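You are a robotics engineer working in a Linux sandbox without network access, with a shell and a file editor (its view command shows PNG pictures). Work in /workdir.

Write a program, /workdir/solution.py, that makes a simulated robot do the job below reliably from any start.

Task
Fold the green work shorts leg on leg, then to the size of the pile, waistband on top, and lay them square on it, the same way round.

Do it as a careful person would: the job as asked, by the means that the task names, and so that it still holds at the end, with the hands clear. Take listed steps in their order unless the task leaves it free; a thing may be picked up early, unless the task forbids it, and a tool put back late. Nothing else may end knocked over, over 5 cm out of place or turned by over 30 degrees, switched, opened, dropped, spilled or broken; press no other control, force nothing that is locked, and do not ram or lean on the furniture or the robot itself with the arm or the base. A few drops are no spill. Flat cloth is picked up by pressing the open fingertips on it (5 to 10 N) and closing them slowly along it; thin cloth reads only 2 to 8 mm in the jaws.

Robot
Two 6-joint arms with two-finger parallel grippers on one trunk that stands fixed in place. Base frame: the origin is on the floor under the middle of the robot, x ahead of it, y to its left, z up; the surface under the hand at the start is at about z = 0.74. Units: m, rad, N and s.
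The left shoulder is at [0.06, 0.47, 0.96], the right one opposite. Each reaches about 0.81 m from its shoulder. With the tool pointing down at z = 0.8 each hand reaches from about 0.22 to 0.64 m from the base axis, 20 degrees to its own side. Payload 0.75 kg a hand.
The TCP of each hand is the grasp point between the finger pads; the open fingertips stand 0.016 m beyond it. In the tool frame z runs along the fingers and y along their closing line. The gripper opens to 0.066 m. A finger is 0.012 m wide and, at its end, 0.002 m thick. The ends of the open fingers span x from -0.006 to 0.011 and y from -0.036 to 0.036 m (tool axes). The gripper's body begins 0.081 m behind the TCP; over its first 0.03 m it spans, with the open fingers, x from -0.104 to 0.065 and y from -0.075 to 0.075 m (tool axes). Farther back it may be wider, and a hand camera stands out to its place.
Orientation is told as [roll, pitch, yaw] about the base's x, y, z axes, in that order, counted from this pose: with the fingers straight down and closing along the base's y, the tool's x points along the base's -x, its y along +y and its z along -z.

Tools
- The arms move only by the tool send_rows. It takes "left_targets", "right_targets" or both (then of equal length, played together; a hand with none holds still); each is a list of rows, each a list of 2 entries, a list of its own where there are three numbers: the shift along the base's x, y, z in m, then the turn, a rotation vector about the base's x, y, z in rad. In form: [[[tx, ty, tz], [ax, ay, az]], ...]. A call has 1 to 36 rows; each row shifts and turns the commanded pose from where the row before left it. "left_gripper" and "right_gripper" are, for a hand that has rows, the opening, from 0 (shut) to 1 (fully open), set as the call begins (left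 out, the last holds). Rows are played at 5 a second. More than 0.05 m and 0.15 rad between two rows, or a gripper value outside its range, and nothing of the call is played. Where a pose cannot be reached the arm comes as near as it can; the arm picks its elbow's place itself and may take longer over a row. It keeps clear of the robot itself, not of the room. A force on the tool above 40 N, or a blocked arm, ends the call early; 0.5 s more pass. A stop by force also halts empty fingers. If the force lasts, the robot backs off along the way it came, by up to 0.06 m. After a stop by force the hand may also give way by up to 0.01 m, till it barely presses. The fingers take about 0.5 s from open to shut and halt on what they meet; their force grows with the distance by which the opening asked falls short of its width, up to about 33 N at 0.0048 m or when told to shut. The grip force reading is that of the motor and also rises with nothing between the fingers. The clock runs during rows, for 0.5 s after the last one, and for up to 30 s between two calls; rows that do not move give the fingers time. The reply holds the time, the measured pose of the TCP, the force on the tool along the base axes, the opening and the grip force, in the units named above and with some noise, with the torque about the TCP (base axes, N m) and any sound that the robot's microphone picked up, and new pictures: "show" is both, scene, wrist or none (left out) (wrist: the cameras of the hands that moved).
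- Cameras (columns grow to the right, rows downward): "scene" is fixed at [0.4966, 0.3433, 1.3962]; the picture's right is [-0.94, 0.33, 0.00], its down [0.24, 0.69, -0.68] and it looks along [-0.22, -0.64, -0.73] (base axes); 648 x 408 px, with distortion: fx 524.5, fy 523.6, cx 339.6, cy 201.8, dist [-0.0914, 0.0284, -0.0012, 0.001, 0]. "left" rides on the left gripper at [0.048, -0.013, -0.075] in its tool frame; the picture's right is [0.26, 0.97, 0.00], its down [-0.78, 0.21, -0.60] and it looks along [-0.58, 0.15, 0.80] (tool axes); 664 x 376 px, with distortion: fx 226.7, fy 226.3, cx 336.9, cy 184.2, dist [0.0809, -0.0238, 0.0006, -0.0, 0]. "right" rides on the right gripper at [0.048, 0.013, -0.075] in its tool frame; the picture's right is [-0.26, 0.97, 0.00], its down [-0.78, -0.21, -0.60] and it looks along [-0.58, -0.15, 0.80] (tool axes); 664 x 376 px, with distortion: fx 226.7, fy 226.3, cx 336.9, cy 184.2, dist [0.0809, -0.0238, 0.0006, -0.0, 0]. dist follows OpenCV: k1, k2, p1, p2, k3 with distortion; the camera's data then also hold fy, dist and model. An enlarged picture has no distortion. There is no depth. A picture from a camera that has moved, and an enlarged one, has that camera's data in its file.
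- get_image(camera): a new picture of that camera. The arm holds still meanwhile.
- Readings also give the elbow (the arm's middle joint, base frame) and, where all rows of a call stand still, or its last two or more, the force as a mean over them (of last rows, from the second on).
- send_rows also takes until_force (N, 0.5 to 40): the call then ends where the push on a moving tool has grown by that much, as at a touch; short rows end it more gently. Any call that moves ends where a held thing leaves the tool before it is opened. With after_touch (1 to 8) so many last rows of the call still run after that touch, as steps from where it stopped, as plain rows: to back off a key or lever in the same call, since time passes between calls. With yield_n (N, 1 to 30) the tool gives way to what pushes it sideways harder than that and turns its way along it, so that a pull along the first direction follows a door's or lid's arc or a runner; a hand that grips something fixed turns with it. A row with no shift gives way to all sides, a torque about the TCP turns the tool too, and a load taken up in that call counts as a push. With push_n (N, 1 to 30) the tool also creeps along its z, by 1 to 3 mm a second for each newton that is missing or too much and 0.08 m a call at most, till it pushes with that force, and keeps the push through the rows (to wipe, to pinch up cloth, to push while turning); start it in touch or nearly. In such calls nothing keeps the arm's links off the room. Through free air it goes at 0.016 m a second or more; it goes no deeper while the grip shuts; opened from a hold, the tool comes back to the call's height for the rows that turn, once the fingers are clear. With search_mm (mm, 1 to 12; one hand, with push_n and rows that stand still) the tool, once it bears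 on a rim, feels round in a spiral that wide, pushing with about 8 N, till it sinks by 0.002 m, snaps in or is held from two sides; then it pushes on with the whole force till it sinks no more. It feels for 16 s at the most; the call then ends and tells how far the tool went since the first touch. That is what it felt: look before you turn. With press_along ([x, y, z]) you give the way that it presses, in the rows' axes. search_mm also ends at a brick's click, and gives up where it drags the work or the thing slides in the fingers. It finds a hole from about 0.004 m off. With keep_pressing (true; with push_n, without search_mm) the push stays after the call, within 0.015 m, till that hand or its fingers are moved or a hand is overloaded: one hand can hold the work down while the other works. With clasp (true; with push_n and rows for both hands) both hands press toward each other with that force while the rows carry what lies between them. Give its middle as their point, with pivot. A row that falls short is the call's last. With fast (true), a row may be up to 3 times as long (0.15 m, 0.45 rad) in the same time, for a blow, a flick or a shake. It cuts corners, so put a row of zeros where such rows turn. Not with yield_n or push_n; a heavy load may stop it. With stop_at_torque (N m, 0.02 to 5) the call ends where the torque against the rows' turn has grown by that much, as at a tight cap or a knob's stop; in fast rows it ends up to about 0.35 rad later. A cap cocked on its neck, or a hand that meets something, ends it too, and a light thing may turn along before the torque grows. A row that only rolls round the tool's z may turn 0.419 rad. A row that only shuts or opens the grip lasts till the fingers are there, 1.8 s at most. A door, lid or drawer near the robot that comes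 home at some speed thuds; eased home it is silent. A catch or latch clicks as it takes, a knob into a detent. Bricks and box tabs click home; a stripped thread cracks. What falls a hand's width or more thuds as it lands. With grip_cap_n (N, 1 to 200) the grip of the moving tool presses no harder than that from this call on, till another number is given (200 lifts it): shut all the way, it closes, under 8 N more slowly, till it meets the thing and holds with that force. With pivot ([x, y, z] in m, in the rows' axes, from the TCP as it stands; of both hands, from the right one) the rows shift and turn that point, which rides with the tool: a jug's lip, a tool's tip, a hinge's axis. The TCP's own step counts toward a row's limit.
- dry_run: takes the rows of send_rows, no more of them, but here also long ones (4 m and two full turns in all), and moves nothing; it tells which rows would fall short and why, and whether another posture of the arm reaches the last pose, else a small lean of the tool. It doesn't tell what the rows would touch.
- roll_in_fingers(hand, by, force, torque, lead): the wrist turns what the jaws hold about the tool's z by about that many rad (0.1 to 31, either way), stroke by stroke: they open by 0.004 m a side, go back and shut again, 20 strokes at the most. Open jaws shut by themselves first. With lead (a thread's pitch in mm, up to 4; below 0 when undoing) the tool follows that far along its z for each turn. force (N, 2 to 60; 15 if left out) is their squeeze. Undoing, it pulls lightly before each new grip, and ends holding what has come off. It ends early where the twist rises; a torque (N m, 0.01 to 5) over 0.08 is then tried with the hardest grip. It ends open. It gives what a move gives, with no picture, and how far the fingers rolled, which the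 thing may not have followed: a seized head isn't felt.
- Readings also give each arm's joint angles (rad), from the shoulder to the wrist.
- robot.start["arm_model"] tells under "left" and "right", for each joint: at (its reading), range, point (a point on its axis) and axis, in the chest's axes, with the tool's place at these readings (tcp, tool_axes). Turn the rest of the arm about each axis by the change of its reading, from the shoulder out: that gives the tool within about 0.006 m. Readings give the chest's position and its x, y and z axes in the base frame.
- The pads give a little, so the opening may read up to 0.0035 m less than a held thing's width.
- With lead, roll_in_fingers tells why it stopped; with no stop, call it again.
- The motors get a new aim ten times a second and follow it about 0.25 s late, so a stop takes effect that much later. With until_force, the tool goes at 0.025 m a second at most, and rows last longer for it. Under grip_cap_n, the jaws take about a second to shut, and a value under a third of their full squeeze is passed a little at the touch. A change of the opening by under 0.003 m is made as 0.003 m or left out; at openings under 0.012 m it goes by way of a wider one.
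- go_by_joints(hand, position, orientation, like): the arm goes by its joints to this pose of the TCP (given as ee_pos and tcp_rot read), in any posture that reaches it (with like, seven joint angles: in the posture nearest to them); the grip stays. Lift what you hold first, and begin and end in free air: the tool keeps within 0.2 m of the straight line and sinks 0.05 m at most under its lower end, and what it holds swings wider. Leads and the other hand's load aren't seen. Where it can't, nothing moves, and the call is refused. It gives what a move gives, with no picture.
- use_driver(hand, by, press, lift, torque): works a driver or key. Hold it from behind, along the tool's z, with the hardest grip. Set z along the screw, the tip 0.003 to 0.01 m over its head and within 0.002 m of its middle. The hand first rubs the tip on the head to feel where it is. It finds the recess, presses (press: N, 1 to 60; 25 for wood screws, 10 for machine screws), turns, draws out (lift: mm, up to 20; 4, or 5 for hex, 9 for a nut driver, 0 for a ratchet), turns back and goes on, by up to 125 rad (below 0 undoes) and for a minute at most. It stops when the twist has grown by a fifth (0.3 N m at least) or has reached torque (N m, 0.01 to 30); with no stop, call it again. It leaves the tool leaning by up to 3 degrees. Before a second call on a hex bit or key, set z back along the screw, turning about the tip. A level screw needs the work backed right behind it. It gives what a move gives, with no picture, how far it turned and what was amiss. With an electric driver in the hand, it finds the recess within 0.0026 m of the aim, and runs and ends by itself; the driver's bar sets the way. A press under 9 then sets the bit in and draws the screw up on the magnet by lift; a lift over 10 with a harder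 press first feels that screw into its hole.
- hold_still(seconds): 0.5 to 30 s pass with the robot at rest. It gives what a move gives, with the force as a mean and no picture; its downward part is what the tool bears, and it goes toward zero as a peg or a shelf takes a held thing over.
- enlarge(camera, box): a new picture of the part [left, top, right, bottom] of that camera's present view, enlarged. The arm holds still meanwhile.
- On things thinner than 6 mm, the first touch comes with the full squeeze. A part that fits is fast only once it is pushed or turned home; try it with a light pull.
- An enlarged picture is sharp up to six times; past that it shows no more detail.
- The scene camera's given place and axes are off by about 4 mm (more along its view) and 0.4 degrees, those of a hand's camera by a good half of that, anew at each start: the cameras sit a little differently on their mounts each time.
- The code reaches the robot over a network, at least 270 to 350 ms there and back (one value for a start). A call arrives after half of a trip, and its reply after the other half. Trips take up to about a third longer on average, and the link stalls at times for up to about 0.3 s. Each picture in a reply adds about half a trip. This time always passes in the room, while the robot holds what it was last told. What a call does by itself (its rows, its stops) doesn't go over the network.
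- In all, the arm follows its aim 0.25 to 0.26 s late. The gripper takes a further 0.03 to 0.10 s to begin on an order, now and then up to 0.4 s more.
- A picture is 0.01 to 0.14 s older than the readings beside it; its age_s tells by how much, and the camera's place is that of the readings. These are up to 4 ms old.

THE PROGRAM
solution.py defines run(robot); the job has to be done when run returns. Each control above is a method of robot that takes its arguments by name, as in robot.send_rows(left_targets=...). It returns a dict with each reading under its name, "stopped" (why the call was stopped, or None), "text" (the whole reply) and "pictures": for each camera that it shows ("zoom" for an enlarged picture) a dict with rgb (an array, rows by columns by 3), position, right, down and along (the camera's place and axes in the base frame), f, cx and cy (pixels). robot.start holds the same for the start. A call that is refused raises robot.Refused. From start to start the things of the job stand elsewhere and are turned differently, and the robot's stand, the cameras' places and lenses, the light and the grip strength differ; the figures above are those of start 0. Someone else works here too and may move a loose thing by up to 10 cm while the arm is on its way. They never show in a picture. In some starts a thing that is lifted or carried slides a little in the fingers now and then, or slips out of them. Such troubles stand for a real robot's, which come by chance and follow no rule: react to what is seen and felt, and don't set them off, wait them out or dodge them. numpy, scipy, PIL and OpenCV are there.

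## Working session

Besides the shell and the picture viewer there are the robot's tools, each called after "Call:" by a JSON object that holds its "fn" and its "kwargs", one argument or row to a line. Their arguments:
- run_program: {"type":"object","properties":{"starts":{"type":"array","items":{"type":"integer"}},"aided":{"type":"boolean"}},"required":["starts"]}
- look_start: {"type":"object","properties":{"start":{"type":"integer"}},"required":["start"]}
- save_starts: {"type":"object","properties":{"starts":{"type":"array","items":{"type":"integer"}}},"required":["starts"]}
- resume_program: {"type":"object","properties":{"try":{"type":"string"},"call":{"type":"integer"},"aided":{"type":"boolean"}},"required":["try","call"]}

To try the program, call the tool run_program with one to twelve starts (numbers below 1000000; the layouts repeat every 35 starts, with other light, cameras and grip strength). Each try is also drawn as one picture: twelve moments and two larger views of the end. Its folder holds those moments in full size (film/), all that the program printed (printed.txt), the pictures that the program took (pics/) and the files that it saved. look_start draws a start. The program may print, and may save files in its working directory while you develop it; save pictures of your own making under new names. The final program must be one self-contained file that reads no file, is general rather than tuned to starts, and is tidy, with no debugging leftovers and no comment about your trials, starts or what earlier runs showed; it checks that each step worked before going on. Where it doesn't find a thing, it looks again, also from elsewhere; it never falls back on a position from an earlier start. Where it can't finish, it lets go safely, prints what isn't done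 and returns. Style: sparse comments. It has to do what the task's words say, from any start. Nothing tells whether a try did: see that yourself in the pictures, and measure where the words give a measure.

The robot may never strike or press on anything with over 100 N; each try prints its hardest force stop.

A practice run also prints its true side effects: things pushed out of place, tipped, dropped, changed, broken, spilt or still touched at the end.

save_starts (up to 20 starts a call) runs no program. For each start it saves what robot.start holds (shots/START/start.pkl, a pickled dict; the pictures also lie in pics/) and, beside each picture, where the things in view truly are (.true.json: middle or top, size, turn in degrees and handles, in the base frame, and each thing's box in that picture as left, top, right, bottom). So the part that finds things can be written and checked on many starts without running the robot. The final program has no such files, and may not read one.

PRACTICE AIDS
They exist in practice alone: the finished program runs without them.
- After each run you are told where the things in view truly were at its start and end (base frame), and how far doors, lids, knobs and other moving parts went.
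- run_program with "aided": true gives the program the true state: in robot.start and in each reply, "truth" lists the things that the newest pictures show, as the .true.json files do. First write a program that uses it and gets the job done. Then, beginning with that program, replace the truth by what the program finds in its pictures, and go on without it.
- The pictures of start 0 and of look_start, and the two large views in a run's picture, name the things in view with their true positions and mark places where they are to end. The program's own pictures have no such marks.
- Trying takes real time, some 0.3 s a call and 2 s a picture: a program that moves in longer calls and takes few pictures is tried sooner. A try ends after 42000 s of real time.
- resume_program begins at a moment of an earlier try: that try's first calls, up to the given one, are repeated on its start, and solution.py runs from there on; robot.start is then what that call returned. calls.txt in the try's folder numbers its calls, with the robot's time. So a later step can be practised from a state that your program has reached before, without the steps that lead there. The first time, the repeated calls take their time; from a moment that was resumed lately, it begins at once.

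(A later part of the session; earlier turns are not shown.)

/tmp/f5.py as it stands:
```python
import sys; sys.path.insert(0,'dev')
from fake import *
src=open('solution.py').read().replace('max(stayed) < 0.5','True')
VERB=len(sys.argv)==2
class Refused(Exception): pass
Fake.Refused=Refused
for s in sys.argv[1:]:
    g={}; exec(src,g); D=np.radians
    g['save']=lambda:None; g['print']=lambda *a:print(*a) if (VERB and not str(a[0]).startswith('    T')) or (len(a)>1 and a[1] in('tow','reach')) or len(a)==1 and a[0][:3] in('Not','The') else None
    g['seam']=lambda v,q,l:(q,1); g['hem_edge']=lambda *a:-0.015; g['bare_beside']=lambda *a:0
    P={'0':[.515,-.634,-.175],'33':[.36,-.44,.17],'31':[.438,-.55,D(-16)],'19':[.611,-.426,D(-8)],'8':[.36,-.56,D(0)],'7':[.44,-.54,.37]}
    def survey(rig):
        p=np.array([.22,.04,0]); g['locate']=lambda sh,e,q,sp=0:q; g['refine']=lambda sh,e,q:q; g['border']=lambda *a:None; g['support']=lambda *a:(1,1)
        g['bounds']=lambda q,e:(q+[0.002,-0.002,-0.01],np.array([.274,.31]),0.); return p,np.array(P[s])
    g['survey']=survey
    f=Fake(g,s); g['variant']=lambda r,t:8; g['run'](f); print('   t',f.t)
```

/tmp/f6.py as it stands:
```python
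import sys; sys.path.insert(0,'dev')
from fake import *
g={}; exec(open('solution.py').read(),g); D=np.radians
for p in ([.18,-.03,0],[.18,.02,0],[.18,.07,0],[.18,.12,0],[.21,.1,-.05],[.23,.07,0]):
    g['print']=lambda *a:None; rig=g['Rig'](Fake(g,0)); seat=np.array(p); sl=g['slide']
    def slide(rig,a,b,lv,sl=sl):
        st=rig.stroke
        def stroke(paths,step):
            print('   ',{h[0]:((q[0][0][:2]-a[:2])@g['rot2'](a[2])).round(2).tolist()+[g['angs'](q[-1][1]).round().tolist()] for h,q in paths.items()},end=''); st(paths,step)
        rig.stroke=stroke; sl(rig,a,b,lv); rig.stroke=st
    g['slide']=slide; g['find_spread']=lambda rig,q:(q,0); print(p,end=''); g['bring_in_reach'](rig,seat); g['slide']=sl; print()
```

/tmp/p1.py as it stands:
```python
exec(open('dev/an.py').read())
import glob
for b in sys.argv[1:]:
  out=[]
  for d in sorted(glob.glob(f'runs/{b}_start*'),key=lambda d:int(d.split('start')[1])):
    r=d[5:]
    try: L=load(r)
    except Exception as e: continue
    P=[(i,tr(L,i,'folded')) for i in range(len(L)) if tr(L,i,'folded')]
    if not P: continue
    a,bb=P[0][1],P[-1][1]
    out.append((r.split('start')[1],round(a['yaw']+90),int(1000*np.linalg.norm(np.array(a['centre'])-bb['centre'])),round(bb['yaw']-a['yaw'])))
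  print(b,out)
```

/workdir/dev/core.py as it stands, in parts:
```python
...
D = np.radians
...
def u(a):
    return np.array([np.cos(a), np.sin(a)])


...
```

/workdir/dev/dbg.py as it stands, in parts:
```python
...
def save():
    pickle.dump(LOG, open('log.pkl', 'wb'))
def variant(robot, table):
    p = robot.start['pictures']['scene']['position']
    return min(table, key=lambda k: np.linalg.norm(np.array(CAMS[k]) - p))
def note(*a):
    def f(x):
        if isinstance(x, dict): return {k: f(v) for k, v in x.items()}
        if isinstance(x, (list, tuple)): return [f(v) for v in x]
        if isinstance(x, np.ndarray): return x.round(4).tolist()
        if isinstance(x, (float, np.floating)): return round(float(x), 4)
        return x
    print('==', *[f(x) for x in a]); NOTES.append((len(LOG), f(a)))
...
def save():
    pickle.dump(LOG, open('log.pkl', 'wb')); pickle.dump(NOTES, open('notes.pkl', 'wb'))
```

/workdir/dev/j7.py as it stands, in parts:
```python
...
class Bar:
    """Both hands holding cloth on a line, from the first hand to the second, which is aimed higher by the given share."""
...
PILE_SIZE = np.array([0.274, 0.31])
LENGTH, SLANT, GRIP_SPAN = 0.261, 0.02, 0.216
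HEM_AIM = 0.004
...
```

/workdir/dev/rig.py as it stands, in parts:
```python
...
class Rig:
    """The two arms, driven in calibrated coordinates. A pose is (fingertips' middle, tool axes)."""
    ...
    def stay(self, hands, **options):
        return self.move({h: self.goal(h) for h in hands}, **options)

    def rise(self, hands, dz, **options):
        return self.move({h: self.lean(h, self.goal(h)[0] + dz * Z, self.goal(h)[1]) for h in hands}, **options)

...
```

Call:
{"fn": "run_program", "kwargs": {
  "starts": [78,101,70,93,89,83,103,77,86,81,98,75],
  "aided": true
}}

```text
start 78: the program ran to its end; ended at 146 s after 63 calls; force stops 0; side effects: none; picture: runs/025_start78/film.png
truly, at the start (base frame, m): green work shorts middle [0.418, 0.02, 0.743], its own corners (two of the hem, then the upper outer ends) [[0.18, 0.337, 0.746], [0.18, -0.297, 0.746], [0.659, -0.179, 0.747], [0.659, 0.214, 0.751]], the middle of its top edge [0.66, 0.02, 0.742], 100% lying open
truly, at the end (base frame, m): green work shorts middle [0.446, -0.508, 0.782], its own corners (two of the hem, then the upper outer ends) [[0.46, -0.692, 0.779], [0.432, -0.694, 0.771], [0.573, -0.6, 0.792], [0.568, -0.605, 0.775]], the middle of its top edge [0.624, -0.429, 0.778], 31% lying open; folded work shorts middle [0.455, -0.529, 0.764], turned -108.0 degrees; folded work shorts middle [0.447, -0.513, 0.748], turned -110.0 degrees; laundry detergent middle [0.75, -0.67, 0.881], turned -82.0 degrees

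start 101: the program ran to its end; ended at 143 s after 65 calls; force stops 0; side effects: none; picture: runs/025_start101/film.png
truly, at the start (base frame, m): green work shorts middle [0.418, 0.02, 0.743], its own corners (two of the hem, then the upper outer ends) [[0.18, 0.337, 0.746], [0.18, -0.297, 0.746], [0.659, -0.179, 0.747], [0.659, 0.214, 0.751]], the middle of its top edge [0.66, 0.02, 0.742], 100% lying open
truly, at the end (base frame, m): green work shorts middle [0.428, -0.522, 0.782], its own corners (two of the hem, then the upper outer ends) [[0.462, -0.704, 0.781], [0.432, -0.711, 0.773], [0.559, -0.608, 0.793], [0.559, -0.591, 0.774]], the middle of its top edge [0.599, -0.427, 0.785], 32% lying open; folded work shorts middle [0.438, -0.55, 0.764], turned -106.0 degrees; folded work shorts middle [0.428, -0.535, 0.748], turned -109.0 degrees; lid middle [0.75, -0.67, 1.006], turned -82.0 degrees; laundry detergent middle [0.75, -0.67, 0.881], turned -82.0 degrees

start 70: the program ran to its end; ended at 148 s after 61 calls; force stops 0; side effects: none; picture: runs/025_start70/film.png
truly, at the start (base frame, m): green work shorts middle [0.468, -0.08, 0.743], its own corners (two of the hem, then the upper outer ends) [[0.23, 0.237, 0.746], [0.23, -0.397, 0.746], [0.71, -0.278, 0.747], [0.709, 0.115, 0.751]], the middle of its top edge [0.71, -0.08, 0.742], 100% lying open
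truly, at the end (base frame, m): green work shorts middle [0.499, -0.613, 0.782], its own corners (two of the hem, then the upper outer ends) [[0.566, -0.782, 0.782], [0.529, -0.793, 0.773], [0.642, -0.683, 0.796], [0.641, -0.67, 0.773]], the middle of its top edge [0.661, -0.499, 0.783], 31% lying open; folded work shorts middle [0.515, -0.634, 0.764], turned -100.0 degrees; folded work shorts middle [0.5, -0.623, 0.748], turned -102.0 degrees; laundry detergent middle [0.8, -0.77, 0.881], turned -82.0 degrees

start 93: the program ran to its end; ended at 142 s after 65 calls; force stops 0; side effects: none; picture: runs/025_start93/film.png
truly, at the start (base frame, m): green work shorts middle [0.418, -0.03, 0.743], its own corners (two of the hem, then the upper outer ends) [[0.18, 0.287, 0.746], [0.18, -0.347, 0.746], [0.659, -0.229, 0.747], [0.659, 0.164, 0.751]], the middle of its top edge [0.66, -0.03, 0.742], 100% lying open
truly, at the end (base frame, m): green work shorts middle [0.339, -0.535, 0.783], its own corners (two of the hem, then the upper outer ends) [[0.393, -0.712, 0.788], [0.367, -0.707, 0.773], [0.48, -0.607, 0.792], [0.474, -0.607, 0.773]], the middle of its top edge [0.5, -0.431, 0.774], 31% lying open; folded work shorts middle [0.351, -0.559, 0.764], turned -100.0 degrees; folded work shorts middle [0.336, -0.549, 0.748], turned -102.0 degrees

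start 89: the program ran to its end; ended at 145 s after 61 calls; force stops 0; side effects: none; picture: runs/025_start89/film.png
truly, at the start (base frame, m): green work shorts middle [0.518, 0.12, 0.743], its own corners (two of the hem, then the upper outer ends) [[0.28, 0.437, 0.746], [0.28, -0.197, 0.746], [0.76, -0.078, 0.747], [0.759, 0.315, 0.751]], the middle of its top edge [0.76, 0.12, 0.742], 100% lying open
truly, at the end (base frame, m): green work shorts middle [0.59, -0.412, 0.783], its own corners (two of the hem, then the upper outer ends) [[0.662, -0.583, 0.781], [0.62, -0.585, 0.772], [0.737, -0.479, 0.792], [0.729, -0.477, 0.775]], the middle of its top edge [0.75, -0.299, 0.781], 31% lying open; folded work shorts middle [0.611, -0.426, 0.764], turned -98.0 degrees; folded work shorts middle [0.594, -0.417, 0.748], turned -100.0 degrees; laundry detergent middle [0.85, -0.57, 0.881], turned -82.0 degrees

start 83: the program ran to its end; ended at 142 s after 61 calls; force stops 0; side effects: none; picture: runs/025_start83/film.png
truly, at the start (base frame, m): green work shorts middle [0.447, 0.082, 0.743], its own corners (two of the hem, then the upper outer ends) [[0.229, 0.413, 0.747], [0.191, -0.22, 0.747], [0.676, -0.13, 0.747], [0.699, 0.262, 0.751]], the middle of its top edge [0.689, 0.068, 0.742], 100% lying open
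truly, at the end (base frame, m): green work shorts middle [0.465, -0.532, 0.783], its own corners (two of the hem, then the upper outer ends) [[0.524, -0.714, 0.779], [0.5, -0.7, 0.773], [0.608, -0.596, 0.789], [0.599, -0.607, 0.776]], the middle of its top edge [0.624, -0.423, 0.775], 30% lying open; folded work shorts middle [0.476, -0.549, 0.764], turned -97.0 degrees; folded work shorts middle [0.458, -0.54, 0.748], turned -99.0 degrees; lid middle [0.75, -0.67, 1.006], turned -82.0 degrees; laundry detergent middle [0.75, -0.67, 0.881], turned -82.0 degrees

start 103: the program ran to its end; ended at 140 s after 64 calls; force stops 0; side effects: none; picture: runs/025_start103/film.png
truly, at the start (base frame, m): green work shorts middle [0.418, 0.12, 0.743], its own corners (two of the hem, then the upper outer ends) [[0.18, 0.437, 0.746], [0.18, -0.197, 0.746], [0.66, -0.079, 0.747], [0.659, 0.314, 0.751]], the middle of its top edge [0.66, 0.12, 0.742], 100% lying open
truly, at the end (base frame, m): green work shorts middle [0.334, -0.422, 0.782], its own corners (two of the hem, then the upper outer ends) [[0.45, -0.562, 0.784], [0.425, -0.578, 0.773], [0.491, -0.451, 0.795], [0.488, -0.443, 0.775]], the middle of its top edge [0.457, -0.265, 0.783], 32% lying open; folded work shorts middle [0.36, -0.435, 0.764], turned -80.0 degrees; folded work shorts middle [0.342, -0.433, 0.748], turned -82.0 degrees

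start 77: the program ran to its end; ended at 145 s after 65 calls; force stops 0; side effects: none; picture: runs/025_start77/film.png
truly, at the start (base frame, m): green work shorts middle [0.418, 0.02, 0.743], its own corners (two of the hem, then the upper outer ends) [[0.18, 0.337, 0.746], [0.18, -0.297, 0.746], [0.659, -0.179, 0.747], [0.659, 0.214, 0.751]], the middle of its top edge [0.66, 0.02, 0.742], 100% lying open; folded work shorts middle [0.444, -0.537, 0.764], turned -69.0 degrees; folded work shorts middle [0.42, -0.531, 0.748], turned -71.0 degrees
truly, at the end (base frame, m): green work shorts middle [0.423, -0.535, 0.782], its own corners (two of the hem, then the upper outer ends) [[0.557, -0.646, 0.791], [0.534, -0.663, 0.773], [0.583, -0.527, 0.794], [0.583, -0.531, 0.775]], the middle of its top edge [0.514, -0.362, 0.777], 30% lying open; folded work shorts middle [0.444, -0.537, 0.764], turned -69.0 degrees; folded work shorts middle [0.42, -0.531, 0.748], turned -71.0 degrees

start 86: the program ran to its end; ended at 144 s after 65 calls; force stops 0; side effects: none; picture: runs/025_start86/film.png
truly, at the start (base frame, m): green work shorts middle [0.418, 0.07, 0.743], its own corners (two of the hem, then the upper outer ends) [[0.18, 0.387, 0.746], [0.18, -0.247, 0.746], [0.66, -0.128, 0.747], [0.659, 0.265, 0.751]], the middle of its top edge [0.66, 0.07, 0.742], 100% lying open
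truly, at the end (base frame, m): green work shorts middle [0.363, -0.46, 0.782], its own corners (two of the hem, then the upper outer ends) [[0.507, -0.573, 0.789], [0.486, -0.589, 0.773], [0.518, -0.447, 0.794], [0.515, -0.451, 0.775]], the middle of its top edge [0.444, -0.284, 0.777], 30% lying open; folded work shorts middle [0.387, -0.466, 0.764], turned -68.0 degrees; folded work shorts middle [0.362, -0.46, 0.748], turned -71.0 degrees

start 81: the program ran to its end; ended at 137 s after 65 calls; force stops 0; side effects: none; picture: runs/025_start81/film.png
truly, at the start (base frame, m): green work shorts middle [0.418, -0.03, 0.743], its own corners (two of the hem, then the upper outer ends) [[0.18, 0.287, 0.746], [0.18, -0.347, 0.746], [0.659, -0.229, 0.747], [0.659, 0.164, 0.751]], the middle of its top edge [0.66, -0.03, 0.742], 100% lying open; folded work shorts middle [0.38, -0.556, 0.764], turned -97.0 degrees; folded work shorts middle [0.362, -0.548, 0.748], turned -99.0 degrees
truly, at the end (base frame, m): green work shorts middle [0.361, -0.532, 0.783], its own corners (two of the hem, then the upper outer ends) [[0.427, -0.699, 0.797], [0.395, -0.719, 0.771], [0.503, -0.6, 0.791], [0.503, -0.584, 0.775]], the middle of its top edge [0.515, -0.415, 0.788], 31% lying open; folded work shorts middle [0.38, -0.556, 0.764], turned -97.0 degrees; folded work shorts middle [0.362, -0.548, 0.748], turned -99.0 degrees

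start 98: the program ran to its end; ended at 135 s after 60 calls; force stops 0; side effects: none; picture: runs/025_start98/film.png
truly, at the start (base frame, m): green work shorts middle [0.47, 0.022, 0.743], its own corners (two of the hem, then the upper outer ends) [[0.235, 0.341, 0.747], [0.23, -0.293, 0.747], [0.71, -0.178, 0.747], [0.712, 0.214, 0.751]], the middle of its top edge [0.712, 0.02, 0.742], 100% lying open
truly, at the end (base frame, m): green work shorts middle [0.338, -0.557, 0.782], its own corners (two of the hem, then the upper outer ends) [[0.389, -0.743, 0.788], [0.366, -0.736, 0.771], [0.489, -0.609, 0.793], [0.482, -0.609, 0.774]], the middle of its top edge [0.497, -0.437, 0.781], 31% lying open; folded work shorts middle [0.352, -0.577, 0.764], turned -97.0 degrees; folded work shorts middle [0.334, -0.569, 0.748], turned -99.0 degrees

start 75: the program ran to its end; ended at 147 s after 64 calls; force stops 0; side effects: none; picture: runs/025_start75/film.png
truly, at the start (base frame, m): green work shorts middle [0.418, 0.02, 0.743], its own corners (two of the hem, then the upper outer ends) [[0.18, 0.337, 0.746], [0.18, -0.297, 0.746], [0.659, -0.179, 0.747], [0.659, 0.214, 0.751]], the middle of its top edge [0.66, 0.02, 0.742], 100% lying open
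truly, at the end (base frame, m): green work shorts middle [0.449, -0.509, 0.782], its own corners (two of the hem, then the upper outer ends) [[0.589, -0.633, 0.79], [0.563, -0.647, 0.773], [0.606, -0.491, 0.797], [0.601, -0.506, 0.775]], the middle of its top edge [0.539, -0.336, 0.774], 31% lying open; folded work shorts middle [0.479, -0.518, 0.764], turned -70.0 degrees; folded work shorts middle [0.455, -0.512, 0.748], turned -72.0 degrees; laundry detergent middle [0.75, -0.67, 0.881], turned -82.0 degrees
```

```bash
cd /workdir; cat /tmp/h1.py; python3 /tmp/h1.py 025 2>&1 | cut -c1-220; python3 /tmp/p1.py 025 | cut -c1-200; tail -qn1 runs/025_*/out.txt
```

```text
exec(open('dev/an.py').read())
import glob
mm=lambda x:np.round(1000*np.array(x)).astype(int).tolist()
ns=sys.argv[2:] or sorted((d.split('start')[1] for d in glob.glob(f'runs/{sys.argv[1]}_start*')),key=int)
ims=[];rows=[]
for n in ns:
    r=sys.argv[1]+'_start'+n; L=load(r); NN=pickle.load(open(f'runs/{r}/notes.pkl','rb')); N={a[0]:(i,a) for i,a in NN}
    last=open(f'runs/{r}/out.txt').read().strip().split('\n')[-1]
    hems=[np.round(a[2],2).tolist() for i,a in NN if a[0]=='hems']
    if 'end' not in N: print(n,hems,last); continue
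    e=N['end'][1]; pk=N['package'][1]; pile=np.array(N['halved'][1][5]); out=[n,'bare',hems,'pred',mm(N['line'][1][2:4]),'pk',mm(pk[2]),'hitch',mm(N['tow'][1][1]),'| end',mm(e[3]),mm(e[1]),round(e[2],1)]
    t=tr(L,len(L)-1)
    if t:
        P=[tr(L,i,'folded') for i in range(len(L)) if tr(L,i,'folded')][-1]
        g=lambda q:((np.array(q)[...,:2]-P['centre'][:2])@rot2(D(P['yaw']+90)))
        allp=g(t['corners']+t['own_corners']+[t['neck']]); lo,hi=allp.min(0),allp.max(0)
        ed=[hi[0]-.139,-.139-lo[0],hi[1]-.1585,-.1585-lo[1]]; rows.append(np.r_[hi-lo,ed,e[2]/1000])
        out+=['| true',mm(hi-lo),'w/f/s/o',mm(ed),'top',t['top_z']]
    print(*out,'' if last.startswith('The') else last[-50:])
    T=Top([vw(L,i,'right') for i in [i for i in range(len(L)) if 'right' in L[i]['pictures']][-2:]],pile,0.785,-0.19,0.19,-0.2,0.2,0.00125)
    T.im=np.clip(T.im*(170/np.percentile(T.im[...,1],85)),0,255).astype('u1')
    T.poly(Shape([(-.139,-.1585),(.139,-.1585),(.139,.1585),(-.139,.1585)])); T.text(n); ims.append(T.im)
if rows: print('mean',mm(np.mean(rows,0)),'sd',mm(np.std(rows,0)))
sheet(ims,4)
70 bare [[0.0, 0.0]] pred [0, 20] pk [279, 308] hitch [-114, -95] | end [269, 304] [-5, 8] 2.2 | true [262, 312] w/f/s/o [-5, -11, 0, -4] top 0.811 
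75 bare [[0.0, 0.0]] pred [0, 20] pk [278, 312] hitch [-118, -86] | end [272, 297] [-10, 11] 1.6 | true [266, 307] w/f/s/o [-10, -2, -1, -9] top 0.806 
77 bare [[0.0, 0.0]] pred [0, 20] pk [275, 292] hitch [-115, -94] | end [273, 294] [-5, 5] 1.2 | true [266, 292] w/f/s/o [-6, -6, -17, -8] top 0.813 
78 bare [[0.0, 0.0]] pred [0, 20] pk [278, 317] hitch [-112, -87] | end [271, 298] [-4, 5] -0.5 | true [268, 316] w/f/s/o [-5, -6, -6, 6] top 0.811 
81 bare [[0.0, 0.0]] pred [0, 20] pk [264, 324] hitch [-106, -85] | end [267, 304] [-8, 6] 0.2 | true [265, 316] w/f/s/o [-12, -1, -2, 1] top 0.81 
83 bare [[0.0, 0.0]] pred [0, 20] pk [275, 312] hitch [-112, -85] | end [269, 295] [-2, 8] -0.5 | true [265, 309] w/f/s/o [-2, -11, -7, -1] top 0.819 
86 bare [[0.0, 0.0]] pred [0, 20] pk [271, 301] hitch [-110, -92] | end [270, 295] [-8, 6] 1.7 | true [258, 301] w/f/s/o [-10, -10, -8, -7] top 0.812 
89 bare [[0.0, 0.0]] pred [0, 20] pk [279, 301] hitch [-110, -95] | end [266, 299] [-5, 0] 2.8 | true [262, 303] w/f/s/o [-7, -9, -12, -2] top 0.814 
93 bare [[0.0, 0.0]] pred [0, 20] pk [278, 304] hitch [-116, -93] | end [269, 294] [-5, 12] 1.4 | true [264, 308] w/f/s/o [-4, -10, -2, -7] top 0.815 
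98 bare [[0.0, 0.0]] pred [0, 20] pk [279, 314] hitch [-110, -93] | end [279, 309] [-2, 8] 2.4 | true [275, 320] w/f/s/o [1, -4, 1, 2] top 0.807 
101 bare [[0.0, 0.0]] pred [0, 20] pk [277, 320] hitch [-112, -93] | end [269, 307] [-4, 12] 1.3 | true [265, 319] w/f/s/o [-7, -7, 4, -2] top 0.809 
103 bare [[0.0, 0.0]] pred [0, 20] pk [278, 312] hitch [-116, -92] | end [273, 297] [-11, 6] -1.5 | true [262, 306] w/f/s/o [-13, -4, -5, -6] top 0.806 
mean [265, 309, -7, -7, -5, -3, 1] sd [4, 8, 4, 3, 6, 4, 1]
025 [('70', -10, 1, 0), ('75', 20, 0, 0), ('77', 21, 0, 0), ('78', -18, 0, 0), ('81', -7, 0, 0), ('83', -7, 0, 0), ('86', 22, 0, 0), ('89', -8, 0, 0), ('93', -10, 0, 0), ('98', -7, 0, 0), ('101', -16,
The shorts lie folded on the pile.
The shorts lie folded on the pile.
The shorts lie folded on the pile.
The shorts lie folded on the pile.
The shorts lie folded on the pile.
The shorts lie folded on the pile.
The shorts lie folded on the pile.
The shorts lie folded on the pile.
The shorts lie folded on the pile.
The shorts lie folded on the pile.
The shorts lie folded on the pile.
The shorts lie folded on the pile.
```

View /workdir/dev/o.png

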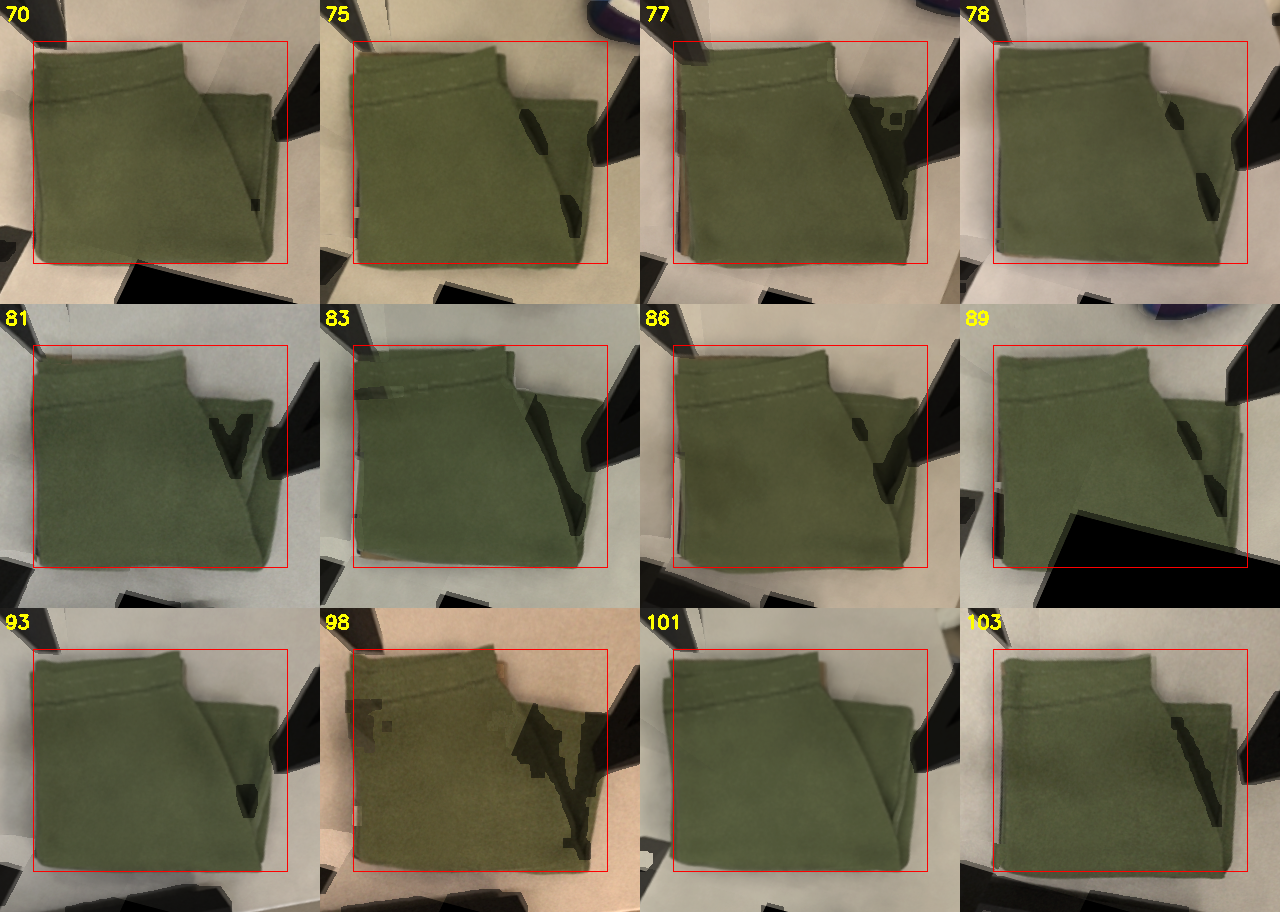

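```bash
cd /workdir; sed -i 's/LENGTH, SLANT, GRIP_SPAN = 0.261, 0.02, 0.216/LENGTH, SLANT, GRIP_SPAN = 0.264, 0.022, 0.216/' dev/j7.py
cat > dev/w3.py <<'EOF'

EVENTS = {1: ('tow', 1), 2: ('tow', 2), 3: ('tow', 3), 4: ('short', 0.04), 5: ('play', 1, 'right', 6), 6: ('play', 1, 'left', 6),
          9: ('play', 3, 'right', 6), 10: ('play', 3, 'left', 6), 12: ('play', 4, 'right', 5), 14: ('play', 2, 'left', 5)}
STATE = {'tow': 0, 'play': 0, 'tows': 0}
def lose(rig, h):
    note('LOSE', h)
    rig.stay([h], grip=0.6); rig.rise([h], 0.04); rig.stay([h], grip=0, hold=2)
_mv = Rig.move
def mv(s, paths, **k):
    ok = _mv(s, paths, **k)
    if sys._getframe(1).f_code.co_name == 'tow':
        STATE['tow'] += 1
        if EV == ('tow', STATE['tow']): lose(s, 'right')
    return ok
Rig.move = mv
_play = Bar.play
def play(s, steps):
    STATE['play'] += 1
    if EV[:2] == ('play', STATE['play']):
        _play(s, steps[:EV[3]]); lose(s.rig, EV[2]); steps = steps[EV[3]:]
    return _play(s, steps)
Bar.play = play
_tp = tow_path
def tow_path(start, end, hitch):
    if EV[0] == 'short' and STATE['tow'] < 4: end = np.r_[end[:2] + EV[1] * u(end[2] + D(35)), end[2]]
    return _tp(start, end, hitch)
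_run = run
def run(robot):
    global EV
    EV = EVENTS[variant(robot, EVENTS)]; note('EV', EV)
    try:
        _run(robot)
    finally:
        save()
EOF
python3 dev/build.py dev/core.py dev/rig.py dev/dbg.py dev/j7.py dev/w3.py; sed 's/lambda r,t:8/lambda r,t:{"19":1,"0":4,"33":5,"31":9,"8":12,"7":14}[s]/' /tmp/f5.py > /tmp/f6.py; python3 /tmp/f6.py 19 0 33 31 8 7 2>&1 | grep -v '!! hands' | cut -c1-140 | tail -50
```

```text
== reach [0.0, 0.0] [0.2598, 0.0512] 0.6377
== tow [-0.126, -0.0841] [0.7105, -0.4735, 0.888] [0.7105, -0.4735] 59.9417 None 14 10 0.0127
== tow [-0.126, -0.0841] [0.5961, -0.5219, 0.84] [0.5961, -0.5219] 29.6373 None 10 4 0.0106
== tow [-0.126, -0.0841] [0.507, -0.5184, 0.8154] [0.507, -0.5184] 6.7454 None 5 3 0.0099
== tow [-0.126, -0.0841] [0.4679, -0.4862, 0.797] [0.4679, -0.4862] -7.0 None 4 3 0.0086
The shorts lie folded on the pile.
   t 113.39999999999996
== reach [0.0, 0.0] [0.2598, 0.0512] 0.6377
   !! right [ 0.4921 -0.6298  1.0627] [ -9.8 -15.5  -0.6] [0.0039 0.     0.     0.     0.0041 0.     0.     0.    ]
   !! right [ 0.4921 -0.6298  1.0627] [ -9.8 -15.5  -0.6] [0.0039 0.     0.     0.     0.0041 0.     0.     0.    ]
== tow [-0.126, -0.084] [0.6275, -0.5935, 0.848] [0.6275, -0.5935] 20.2642 None 20 13 0.0374
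== tow [-0.126, -0.084] [0.538, -0.6263, 0.84] [0.538, -0.6263] 3.0637 None 10 3 0.0396
== tow [-0.126, -0.084] [0.4818, -0.6615, 0.8226] [0.4818, -0.6615] -0.8542 None 6 2 0.0397
== tow [-0.126, -0.084] [0.4127, -0.6789, 0.797] [0.4127, -0.6789] -9.0268 None 4 3 0.0397
== tow [-0.1079, -0.0836] [0.4204, -0.6806, 0.8183] [0.4204, -0.6806] -12.4715 None 4 0 0.0142
== tow [-0.1079, -0.0836] [0.4022, -0.7093, 0.797] [0.4022, -0.7093] -9.0268 None 4 3 0.0142
The shorts lie folded on the pile.
   t 134.89999999999998
== reach [0.0, 0.0] [0.2598, 0.0512] 0.6377
== tow [-0.126, -0.084] [0.45, -0.3824, 0.848] [0.45, -0.3824] 53.3522 None 18 7 0.0023
== tow [-0.126, -0.084] [0.3811, -0.4488, 0.84] [0.3811, -0.4488] 30.8762 None 11 3 0.0023
== tow [-0.126, -0.084] [0.3076, -0.5073, 0.8214] [0.3076, -0.5073] 18.1655 None 7 3 0.0023
== tow [-0.126, -0.084] [0.2515, -0.5458, 0.797] [0.2515, -0.5458] 10.7403 None 4 3 0.0023
The shorts lie folded on the pile.
   t 110.89999999999998
== reach [0.0, 0.0] [0.2598, 0.0512] 0.6377
== tow [-0.126, -0.084] [0.5562, -0.5687, 0.848] [0.5562, -0.5687] 46.5321 None 19 12 0.0012
== tow [-0.126, -0.084] [0.422, -0.5992, 0.84] [0.422, -0.5992] 9.561 None 11 4 0.0017
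== tow [-0.126, -0.084] [0.351, -0.6124, 0.8185] [0.351, -0.6124] -2.487 None 5 2 0.0012
== tow [-0.126, -0.084] [0.2934, -0.5969, 0.797] [0.2934, -0.5969] -15.0 None 4 3 0.001
The shorts lie folded on the pile.
   t 113.69999999999997
== reach [0.0, 0.0] [0.2598, 0.0512] 0.6377
== tow [-0.126, -0.084] [0.4579, -0.5278, 0.848] [0.4579, -0.5278] 44.7336 None 20 11 0.0024
== tow [-0.126, -0.084] [0.3831, -0.582, 0.84] [0.3831, -0.582] 23.6096 None 11 3 0.0027
== tow [-0.126, -0.084] [0.293, -0.6184, 0.8199] [0.293, -0.6184] 7.5169 None 7 3 0.0027
== tow [-0.126, -0.084] [0.2355, -0.6462, 0.797] [0.2355, -0.6462] 1.0 None 4 3 0.0027
The shorts lie folded on the pile.
   t 111.69999999999996
== reach [0.0, 0.0] [0.2598, 0.0512] 0.6377
== tow [-0.126, -0.084] [0.5134, -0.4724, 0.848] [0.5134, -0.4724] 62.0592 None 20 10 0.0024
== tow [-0.126, -0.084] [0.4576, -0.5474, 0.84] [0.4576, -0.5474] 40.5532 None 11 3 0.0024
== tow [-0.126, -0.084] [0.3989, -0.6169, 0.8205] [0.3989, -0.6169] 28.7257 None 7 3 0.0024
== tow [-0.126, -0.084] [0.3548, -0.6653, 0.797] [0.3548, -0.6653] 22.1994 None 4 3 0.0024
The shorts lie folded on the pile.
   t 111.29999999999998
```

Call:
{"fn": "run_program", "kwargs": {
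  "starts": [1,2,3,4,5,6,9,10,12,14],
  "aided": true
}}

```text
start 1: the program ran to its end; ended at 188 s after 77 calls; force stops 0; side effects: none; picture: runs/026_start1/film.png
truly, at the start (base frame, m): green work shorts middle [0.468, 0.079, 0.743], its own corners (two of the hem, then the upper outer ends) [[0.223, 0.39, 0.746], [0.238, -0.244, 0.746], [0.714, -0.114, 0.747], [0.704, 0.279, 0.751]], the middle of its top edge [0.71, 0.085, 0.742], 100% lying open; folded work shorts middle [0.356, -0.491, 0.764], turned -82.0 degrees
truly, at the end (base frame, m): green work shorts middle [0.339, -0.464, 0.784], its own corners (two of the hem, then the upper outer ends) [[0.484, -0.55, 0.786], [0.455, -0.567, 0.773], [0.474, -0.526, 0.798], [0.473, -0.511, 0.776]], the middle of its top edge [0.465, -0.344, 0.787], 27% lying open; folded work shorts middle [0.356, -0.491, 0.764], turned -82.0 degrees; folded work shorts middle [0.338, -0.49, 0.748], turned -84.0 degrees

start 2: the program ran to its end; ended at 221 s after 95 calls; force stops 0; side effects: none; picture: runs/026_start2/film.png
truly, at the start (base frame, m): green work shorts middle [0.418, 0.02, 0.743], its own corners (two of the hem, then the upper outer ends) [[0.18, 0.337, 0.746], [0.18, -0.297, 0.746], [0.659, -0.179, 0.747], [0.659, 0.214, 0.751]], the middle of its top edge [0.66, 0.02, 0.742], 100% lying open
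truly, at the end (base frame, m): green work shorts middle [0.362, -0.52, 0.782], its own corners (two of the hem, then the upper outer ends) [[0.513, -0.6, 0.774], [0.485, -0.636, 0.758], [0.453, -0.638, 0.795], [0.522, -0.478, 0.763]], the middle of its top edge [0.482, -0.447, 0.79], 32% lying open; folded work shorts middle [0.363, -0.537, 0.764], turned -89.0 degrees; folded work shorts middle [0.344, -0.541, 0.748], turned -92.0 degrees

start 3: the program ran to its end; ended at 170 s after 81 calls; force stops 0; side effects: none; picture: runs/026_start3/film.png
truly, at the start (base frame, m): green work shorts middle [0.418, 0.02, 0.743], its own corners (two of the hem, then the upper outer ends) [[0.18, 0.337, 0.746], [0.18, -0.297, 0.746], [0.659, -0.179, 0.747], [0.659, 0.214, 0.751]], the middle of its top edge [0.66, 0.02, 0.742], 100% lying open
truly, at the end (base frame, m): green work shorts middle [0.475, -0.513, 0.782], its own corners (two of the hem, then the upper outer ends) [[0.527, -0.699, 0.781], [0.501, -0.701, 0.764], [0.624, -0.559, 0.794], [0.623, -0.559, 0.774]], the middle of its top edge [0.628, -0.382, 0.78], 31% lying open; folded work shorts middle [0.49, -0.528, 0.764], turned -92.0 degrees; folded work shorts middle [0.47, -0.527, 0.748], turned -94.0 degrees; laundry detergent middle [0.75, -0.67, 0.881], turned -82.0 degrees

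start 4: the program ran to its end; ended at 185 s after 77 calls; force stops 0; side effects: none; picture: runs/026_start4/film.png
truly, at the start (base frame, m): green work shorts middle [0.418, -0.03, 0.743], its own corners (two of the hem, then the upper outer ends) [[0.18, 0.287, 0.746], [0.18, -0.347, 0.746], [0.66, -0.228, 0.747], [0.659, 0.165, 0.751]], the middle of its top edge [0.66, -0.03, 0.742], 100% lying open
truly, at the end (base frame, m): green work shorts middle [0.365, -0.563, 0.783], its own corners (two of the hem, then the upper outer ends) [[0.469, -0.709, 0.786], [0.442, -0.715, 0.77], [0.496, -0.628, 0.794], [0.5, -0.62, 0.774]], the middle of its top edge [0.504, -0.446, 0.786], 28% lying open; folded work shorts middle [0.373, -0.568, 0.764], turned -87.0 degrees; folded work shorts middle [0.354, -0.57, 0.748], turned -90.0 degrees

start 5: the program ran to its end; ended at 108 s after 48 calls; force stops 0; side effects: none; picture: runs/026_start5/film.png
truly, at the start (base frame, m): green work shorts middle [0.418, 0.02, 0.743], its own corners (two of the hem, then the upper outer ends) [[0.18, 0.337, 0.746], [0.18, -0.297, 0.746], [0.659, -0.179, 0.747], [0.659, 0.214, 0.751]], the middle of its top edge [0.66, 0.02, 0.742], 100% lying open; folded work shorts middle [0.479, -0.518, 0.764], turned -70.0 degrees; folded work shorts middle [0.455, -0.512, 0.748], turned -72.0 degrees
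truly, at the end (base frame, m): green work shorts middle [0.591, 0.112, 0.758], its own corners (two of the hem, then the upper outer ends) [[0.363, 0.011, 0.746], [0.509, -0.113, 0.747], [0.711, 0.266, 0.765], [0.698, 0.273, 0.741]], the middle of its top edge [0.661, 0.188, 0.819], 29% lying open

start 6: the program ran to its end; ended at 98 s after 47 calls; force stops 0; side effects: none; picture: runs/026_start6/film.png
truly, at the start (base frame, m): green work shorts middle [0.418, 0.02, 0.743], its own corners (two of the hem, then the upper outer ends) [[0.18, 0.337, 0.746], [0.18, -0.297, 0.746], [0.66, -0.178, 0.747], [0.659, 0.215, 0.751]], the middle of its top edge [0.66, 0.02, 0.742], 100% lying open
truly, at the end (base frame, m): green work shorts middle [0.45, -0.058, 0.756], its own corners (two of the hem, then the upper outer ends) [[0.262, -0.208, 0.742], [0.294, -0.227, 0.753], [0.605, 0.065, 0.746], [0.509, 0.056, 0.741]], the middle of its top edge [0.528, 0.071, 0.764], 32% lying open

start 9: the program ran to its end; ended at 165 s after 66 calls; force stops 0; side effects: none; picture: runs/026_start9/film.png
truly, at the start (base frame, m): green work shorts middle [0.418, 0.02, 0.743], its own corners (two of the hem, then the upper outer ends) [[0.18, 0.337, 0.746], [0.18, -0.297, 0.746], [0.659, -0.179, 0.747], [0.659, 0.214, 0.751]], the middle of its top edge [0.66, 0.02, 0.742], 100% lying open
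truly, at the end (base frame, m): green work shorts middle [0.409, 0.062, 0.761], its own corners (two of the hem, then the upper outer ends) [[0.513, -0.035, 0.741], [0.554, -0.028, 0.752], [0.512, 0.147, 0.761], [0.504, 0.143, 0.741]], the middle of its top edge [0.348, 0.194, 0.744], 22% lying open

start 10: the program ran to its end; ended at 159 s after 62 calls; force stops 0; side effects: none; picture: runs/026_start10/film.png
truly, at the start (base frame, m): green work shorts middle [0.468, 0.12, 0.743], its own corners (two of the hem, then the upper outer ends) [[0.23, 0.437, 0.746], [0.23, -0.197, 0.746], [0.71, -0.079, 0.747], [0.709, 0.314, 0.751]], the middle of its top edge [0.71, 0.12, 0.742], 100% lying open
truly, at the end (base frame, m): green work shorts middle [0.548, 0.017, 0.767], its own corners (two of the hem, then the upper outer ends) [[0.61, -0.081, 0.744], [0.575, -0.111, 0.741], [0.699, 0.099, 0.773], [0.701, 0.083, 0.747]], the middle of its top edge [0.524, 0.116, 0.752], 16% lying open

start 12: the program ran to its end; ended at 178 s after 76 calls; force stops 0; side effects: none; picture: runs/026_start12/film.png
truly, at the start (base frame, m): green work shorts middle [0.418, 0.07, 0.743], its own corners (two of the hem, then the upper outer ends) [[0.18, 0.387, 0.746], [0.18, -0.247, 0.746], [0.659, -0.129, 0.747], [0.659, 0.264, 0.751]], the middle of its top edge [0.66, 0.07, 0.742], 100% lying open
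truly, at the end (base frame, m): green work shorts middle [0.415, -0.473, 0.782], its own corners (two of the hem, then the upper outer ends) [[0.517, -0.625, 0.786], [0.522, -0.616, 0.774], [0.561, -0.512, 0.789], [0.572, -0.487, 0.776]], the middle of its top edge [0.538, -0.331, 0.797], 30% lying open; folded work shorts middle [0.441, -0.489, 0.764], turned -81.0 degrees; folded work shorts middle [0.423, -0.488, 0.748], turned -83.0 degrees

start 14: the program ran to its end; ended at 147 s after 69 calls; force stops 0; side effects: none; picture: runs/026_start14/film.png
truly, at the start (base frame, m): green work shorts middle [0.418, 0.02, 0.743], its own corners (two of the hem, then the upper outer ends) [[0.18, 0.337, 0.746], [0.18, -0.297, 0.746], [0.659, -0.179, 0.747], [0.659, 0.214, 0.751]], the middle of its top edge [0.66, 0.02, 0.742], 100% lying open
truly, at the end (base frame, m): green work shorts middle [0.469, -0.505, 0.782], its own corners (two of the hem, then the upper outer ends) [[0.534, -0.676, 0.785], [0.503, -0.691, 0.767], [0.631, -0.544, 0.794], [0.628, -0.544, 0.773]], the middle of its top edge [0.621, -0.371, 0.779], 32% lying open; folded work shorts middle [0.497, -0.521, 0.764], turned -91.0 degrees; folded work shorts middle [0.477, -0.521, 0.748], turned -93.0 degrees; laundry detergent middle [0.75, -0.67, 0.881], turned -82.0 degrees
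```

```bash
cd /workdir; for n in 1 2 3 4 5 6 9 10 12 14; do echo "--- $n"; grep -E "^== (EV|LOSE|end|package|find (fold|halv))|^Not|^The" runs/026_start$n/out.txt | cut -c1-170; done; python3 /tmp/h1.py 026 1 2 3 4 12 14 2>&1 | cut -c1-250
```

```text
--- 1
== EV ['tow', 1]
== find halved shorts [0.2077, -0.1855, 1.3764] [0.7853, 0.5775]
== find folded shorts [0.441, -0.0487, 0.9741] [0.5781, 0.6732]
== package [0.4258, -0.0448, 0.9813] [0.2909, 0.2869] 0.0424
== LOSE right
== find folded shorts [0.4529, -0.2895, 0.886] [0.6176, 0.844]
== end [0.1166, 0.202] 43.8673 [0.2696, 0.291]
== find folded shorts [0.347, -0.5031, 0.0803] [0.4596, 0.7161]
== end [-0.0075, 0.0034] 1.1639 [0.2673, 0.3134]
The shorts lie folded on the pile.
--- 2
== EV ['tow', 2]
== find halved shorts [0.2122, -0.1854, 1.352] [0.9253, 0.6685]
== find folded shorts [0.4465, -0.0484, 0.9622] [0.851, 0.7791]
== package [0.4367, -0.0505, 0.9167] [0.2849, 0.3101] 0.0478
== LOSE right
== find folded shorts [0.4425, -0.4455, 0.4332] [0.6284, 0.7644]
== end [0.0887, 0.1095] 22.8689 [0.2444, 0.2962]
== find folded shorts [0.3796, -0.5192, 0.0456] [0.4327, 0.5075]
== end [0.0208, 0.0409] -0.6148 [0.2801, 0.2882]
== find folded shorts [0.3621, -0.5415, 0.0984] [0.5386, 0.5854]
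== end [0.0065, 0.0108] 2.8088 [0.299, 0.2988]
The shorts lie folded on the pile.
--- 3
== EV ['tow', 3]
== find halved shorts [0.2018, -0.1877, 1.349] [0.756, 0.5404]
== find folded shorts [0.4375, -0.0478, 0.9523] [0.7469, 0.8058]
== package [0.4412, -0.0526, 0.9633] [0.2825, 0.3278] 0.047
== LOSE right
== find folded shorts [0.5266, -0.5096, 0.1318] [0.6122, 0.8128]
== end [0.0355, 0.0246] 8.9662 [0.273, 0.314]
== find folded shorts [0.4899, -0.5321, -0.05] [0.912, 0.8912]
== end [-0.0018, 0.0033] -0.4769 [0.273, 0.3117]
The shorts lie folded on the pile.
--- 4
== EV ['short', 0.04]
== find halved shorts [0.2056, -0.1916, 1.3614] [0.8467, 0.5673]
== find folded shorts [0.4451, -0.057, 0.9207] [0.8241, 0.858]
== package [0.448, -0.0567, 0.9524] [0.2807, 0.3165] 0.0429
== find folded shorts [0.395, -0.5485, 0.0274] [0.6122, 0.8545]
== end [0.0367, 0.0307] -0.7676 [0.2516, 0.2934]
== find folded shorts [0.3681, -0.5649, -0.0414] [0.4542, 0.7778]
== end [-0.0015, 0.0094] -2.4299 [0.2644, 0.2982]
The shorts lie folded on the pile.
--- 5
== EV ['play', 1, 'right', 6]
== LOSE right
Not done: folding the shorts and laying them on the pile (the spread shorts could not be made out).
--- 6
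== EV ['play', 1, 'left', 6]
== LOSE left
Not done: folding the shorts and laying them on the pile (the spread shorts could not be made out).
--- 9
== EV ['play', 3, 'right', 6]
== find halved shorts [0.2164, -0.1947, 1.3688] [0.8507, 0.5121]
== LOSE right
== find halved shorts [0.1741, -0.2355, 1.2184] [0.3667, 0.4827]
== find halved shorts [0.176, -0.2359, 1.2238] [0.3493, 0.5239]
== find halved shorts [0.1747, -0.2359, 1.2232] [0.3573, 0.5788]
Not done: folding the shorts to the pile's size and laying them on it (the halved shorts could not be made out).
--- 10
== EV ['play', 3, 'left', 6]
== find halved shorts [0.2076, -0.1662, 1.3592] [0.872, 0.5374]
== LOSE left
== find halved shorts [0.2287, -0.2923, 1.3033] [0.1827, 0.1749]
== find halved shorts [0.3902, -0.3213, 1.3149] [0.256, 0.3267]
== find halved shorts [0.4085, -0.3452, 1.4538] [0.2307, 0.3592]
Not done: folding the shorts to the pile's size and laying them on it (the halved shorts could not be made out).
--- 12
== EV ['play', 4, 'right', 5]
== find halved shorts [0.2037, -0.1888, 1.3679] [0.7173, 0.6392]
== LOSE right
== find folded shorts [0.4455, -0.0407, 1.0109] [0.8761, 0.8494]
== package [0.4416, -0.041, 1.0131] [0.2886, 0.3099] 0.083
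== find folded shorts [0.4327, -0.4886, 0.1733] [0.9372, 0.9257]
== end [-0.009, 0.0087] 0.6896 [0.2727, 0.2948]
The shorts lie folded on the pile.
--- 14
== EV ['play', 2, 'left', 5]
== LOSE left
== find halved shorts [0.2023, -0.2012, 1.2705] [0.7507, 0.5695]
== find folded shorts [0.4393, -0.0448, 0.9832] [0.8043, 0.8205]
== package [0.4368, -0.0431, 1.0104] [0.2838, 0.3099] 0.0328
== find folded shorts [0.4842, -0.5328, -0.0014] [0.8438, 0.8917]
== end [-0.0117, 0.0022] 2.9305 [0.2836, 0.3089]
The shorts lie folded on the pile.
1 bare [[0.0, 0.0]] pred [0, 22] pk [291, 287] hitch [-105, -83] | end [267, 313] [-8, 3] 1.2 | true [264, 251] w/f/s/o [-11, -3, -16, -50] top 0.82 
2 bare [[0.0, 0.0]] pred [0, 22] pk [285, 310] hitch [-111, -83] | end [299, 299] [6, 11] 2.8 | true [299, 307] w/f/s/o [21, 0, -10, 0] top 0.813 
3 bare [[0.0, 0.0]] pred [0, 22] pk [282, 328] hitch [-105, -83] | end [273, 312] [-2, 3] -0.5 | true [278, 329] w/f/s/o [-3, 4, -2, 14] top 0.807 
4 bare [[0.0, 0.0]] pred [0, 22] pk [281, 316] hitch [-96, -83] | end [264, 298] [-2, 9] -2.4 | true [260, 290] w/f/s/o [-2, -16, -19, -8] top 0.82 
12 bare [[0.0, 0.0]] pred [0, 22] pk [289, 310] hitch [-112, -82] | end [273, 295] [-9, 9] 0.7 | true [266, 293] w/f/s/o [-9, -2, -11, -12] top 0.81 
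14 bare [[0.0, 0.0]] pred [0, 22] pk [284, 310] hitch [-119, -95] | end [284, 309] [-12, 2] 2.9 | true [280, 329] w/f/s/o [-5, 6, 1, 11] top 0.805 
mean [275, 300, -1, -2, -10, -8, 1] sd [13, 27, 11, 7, 7, 21, 2]
```

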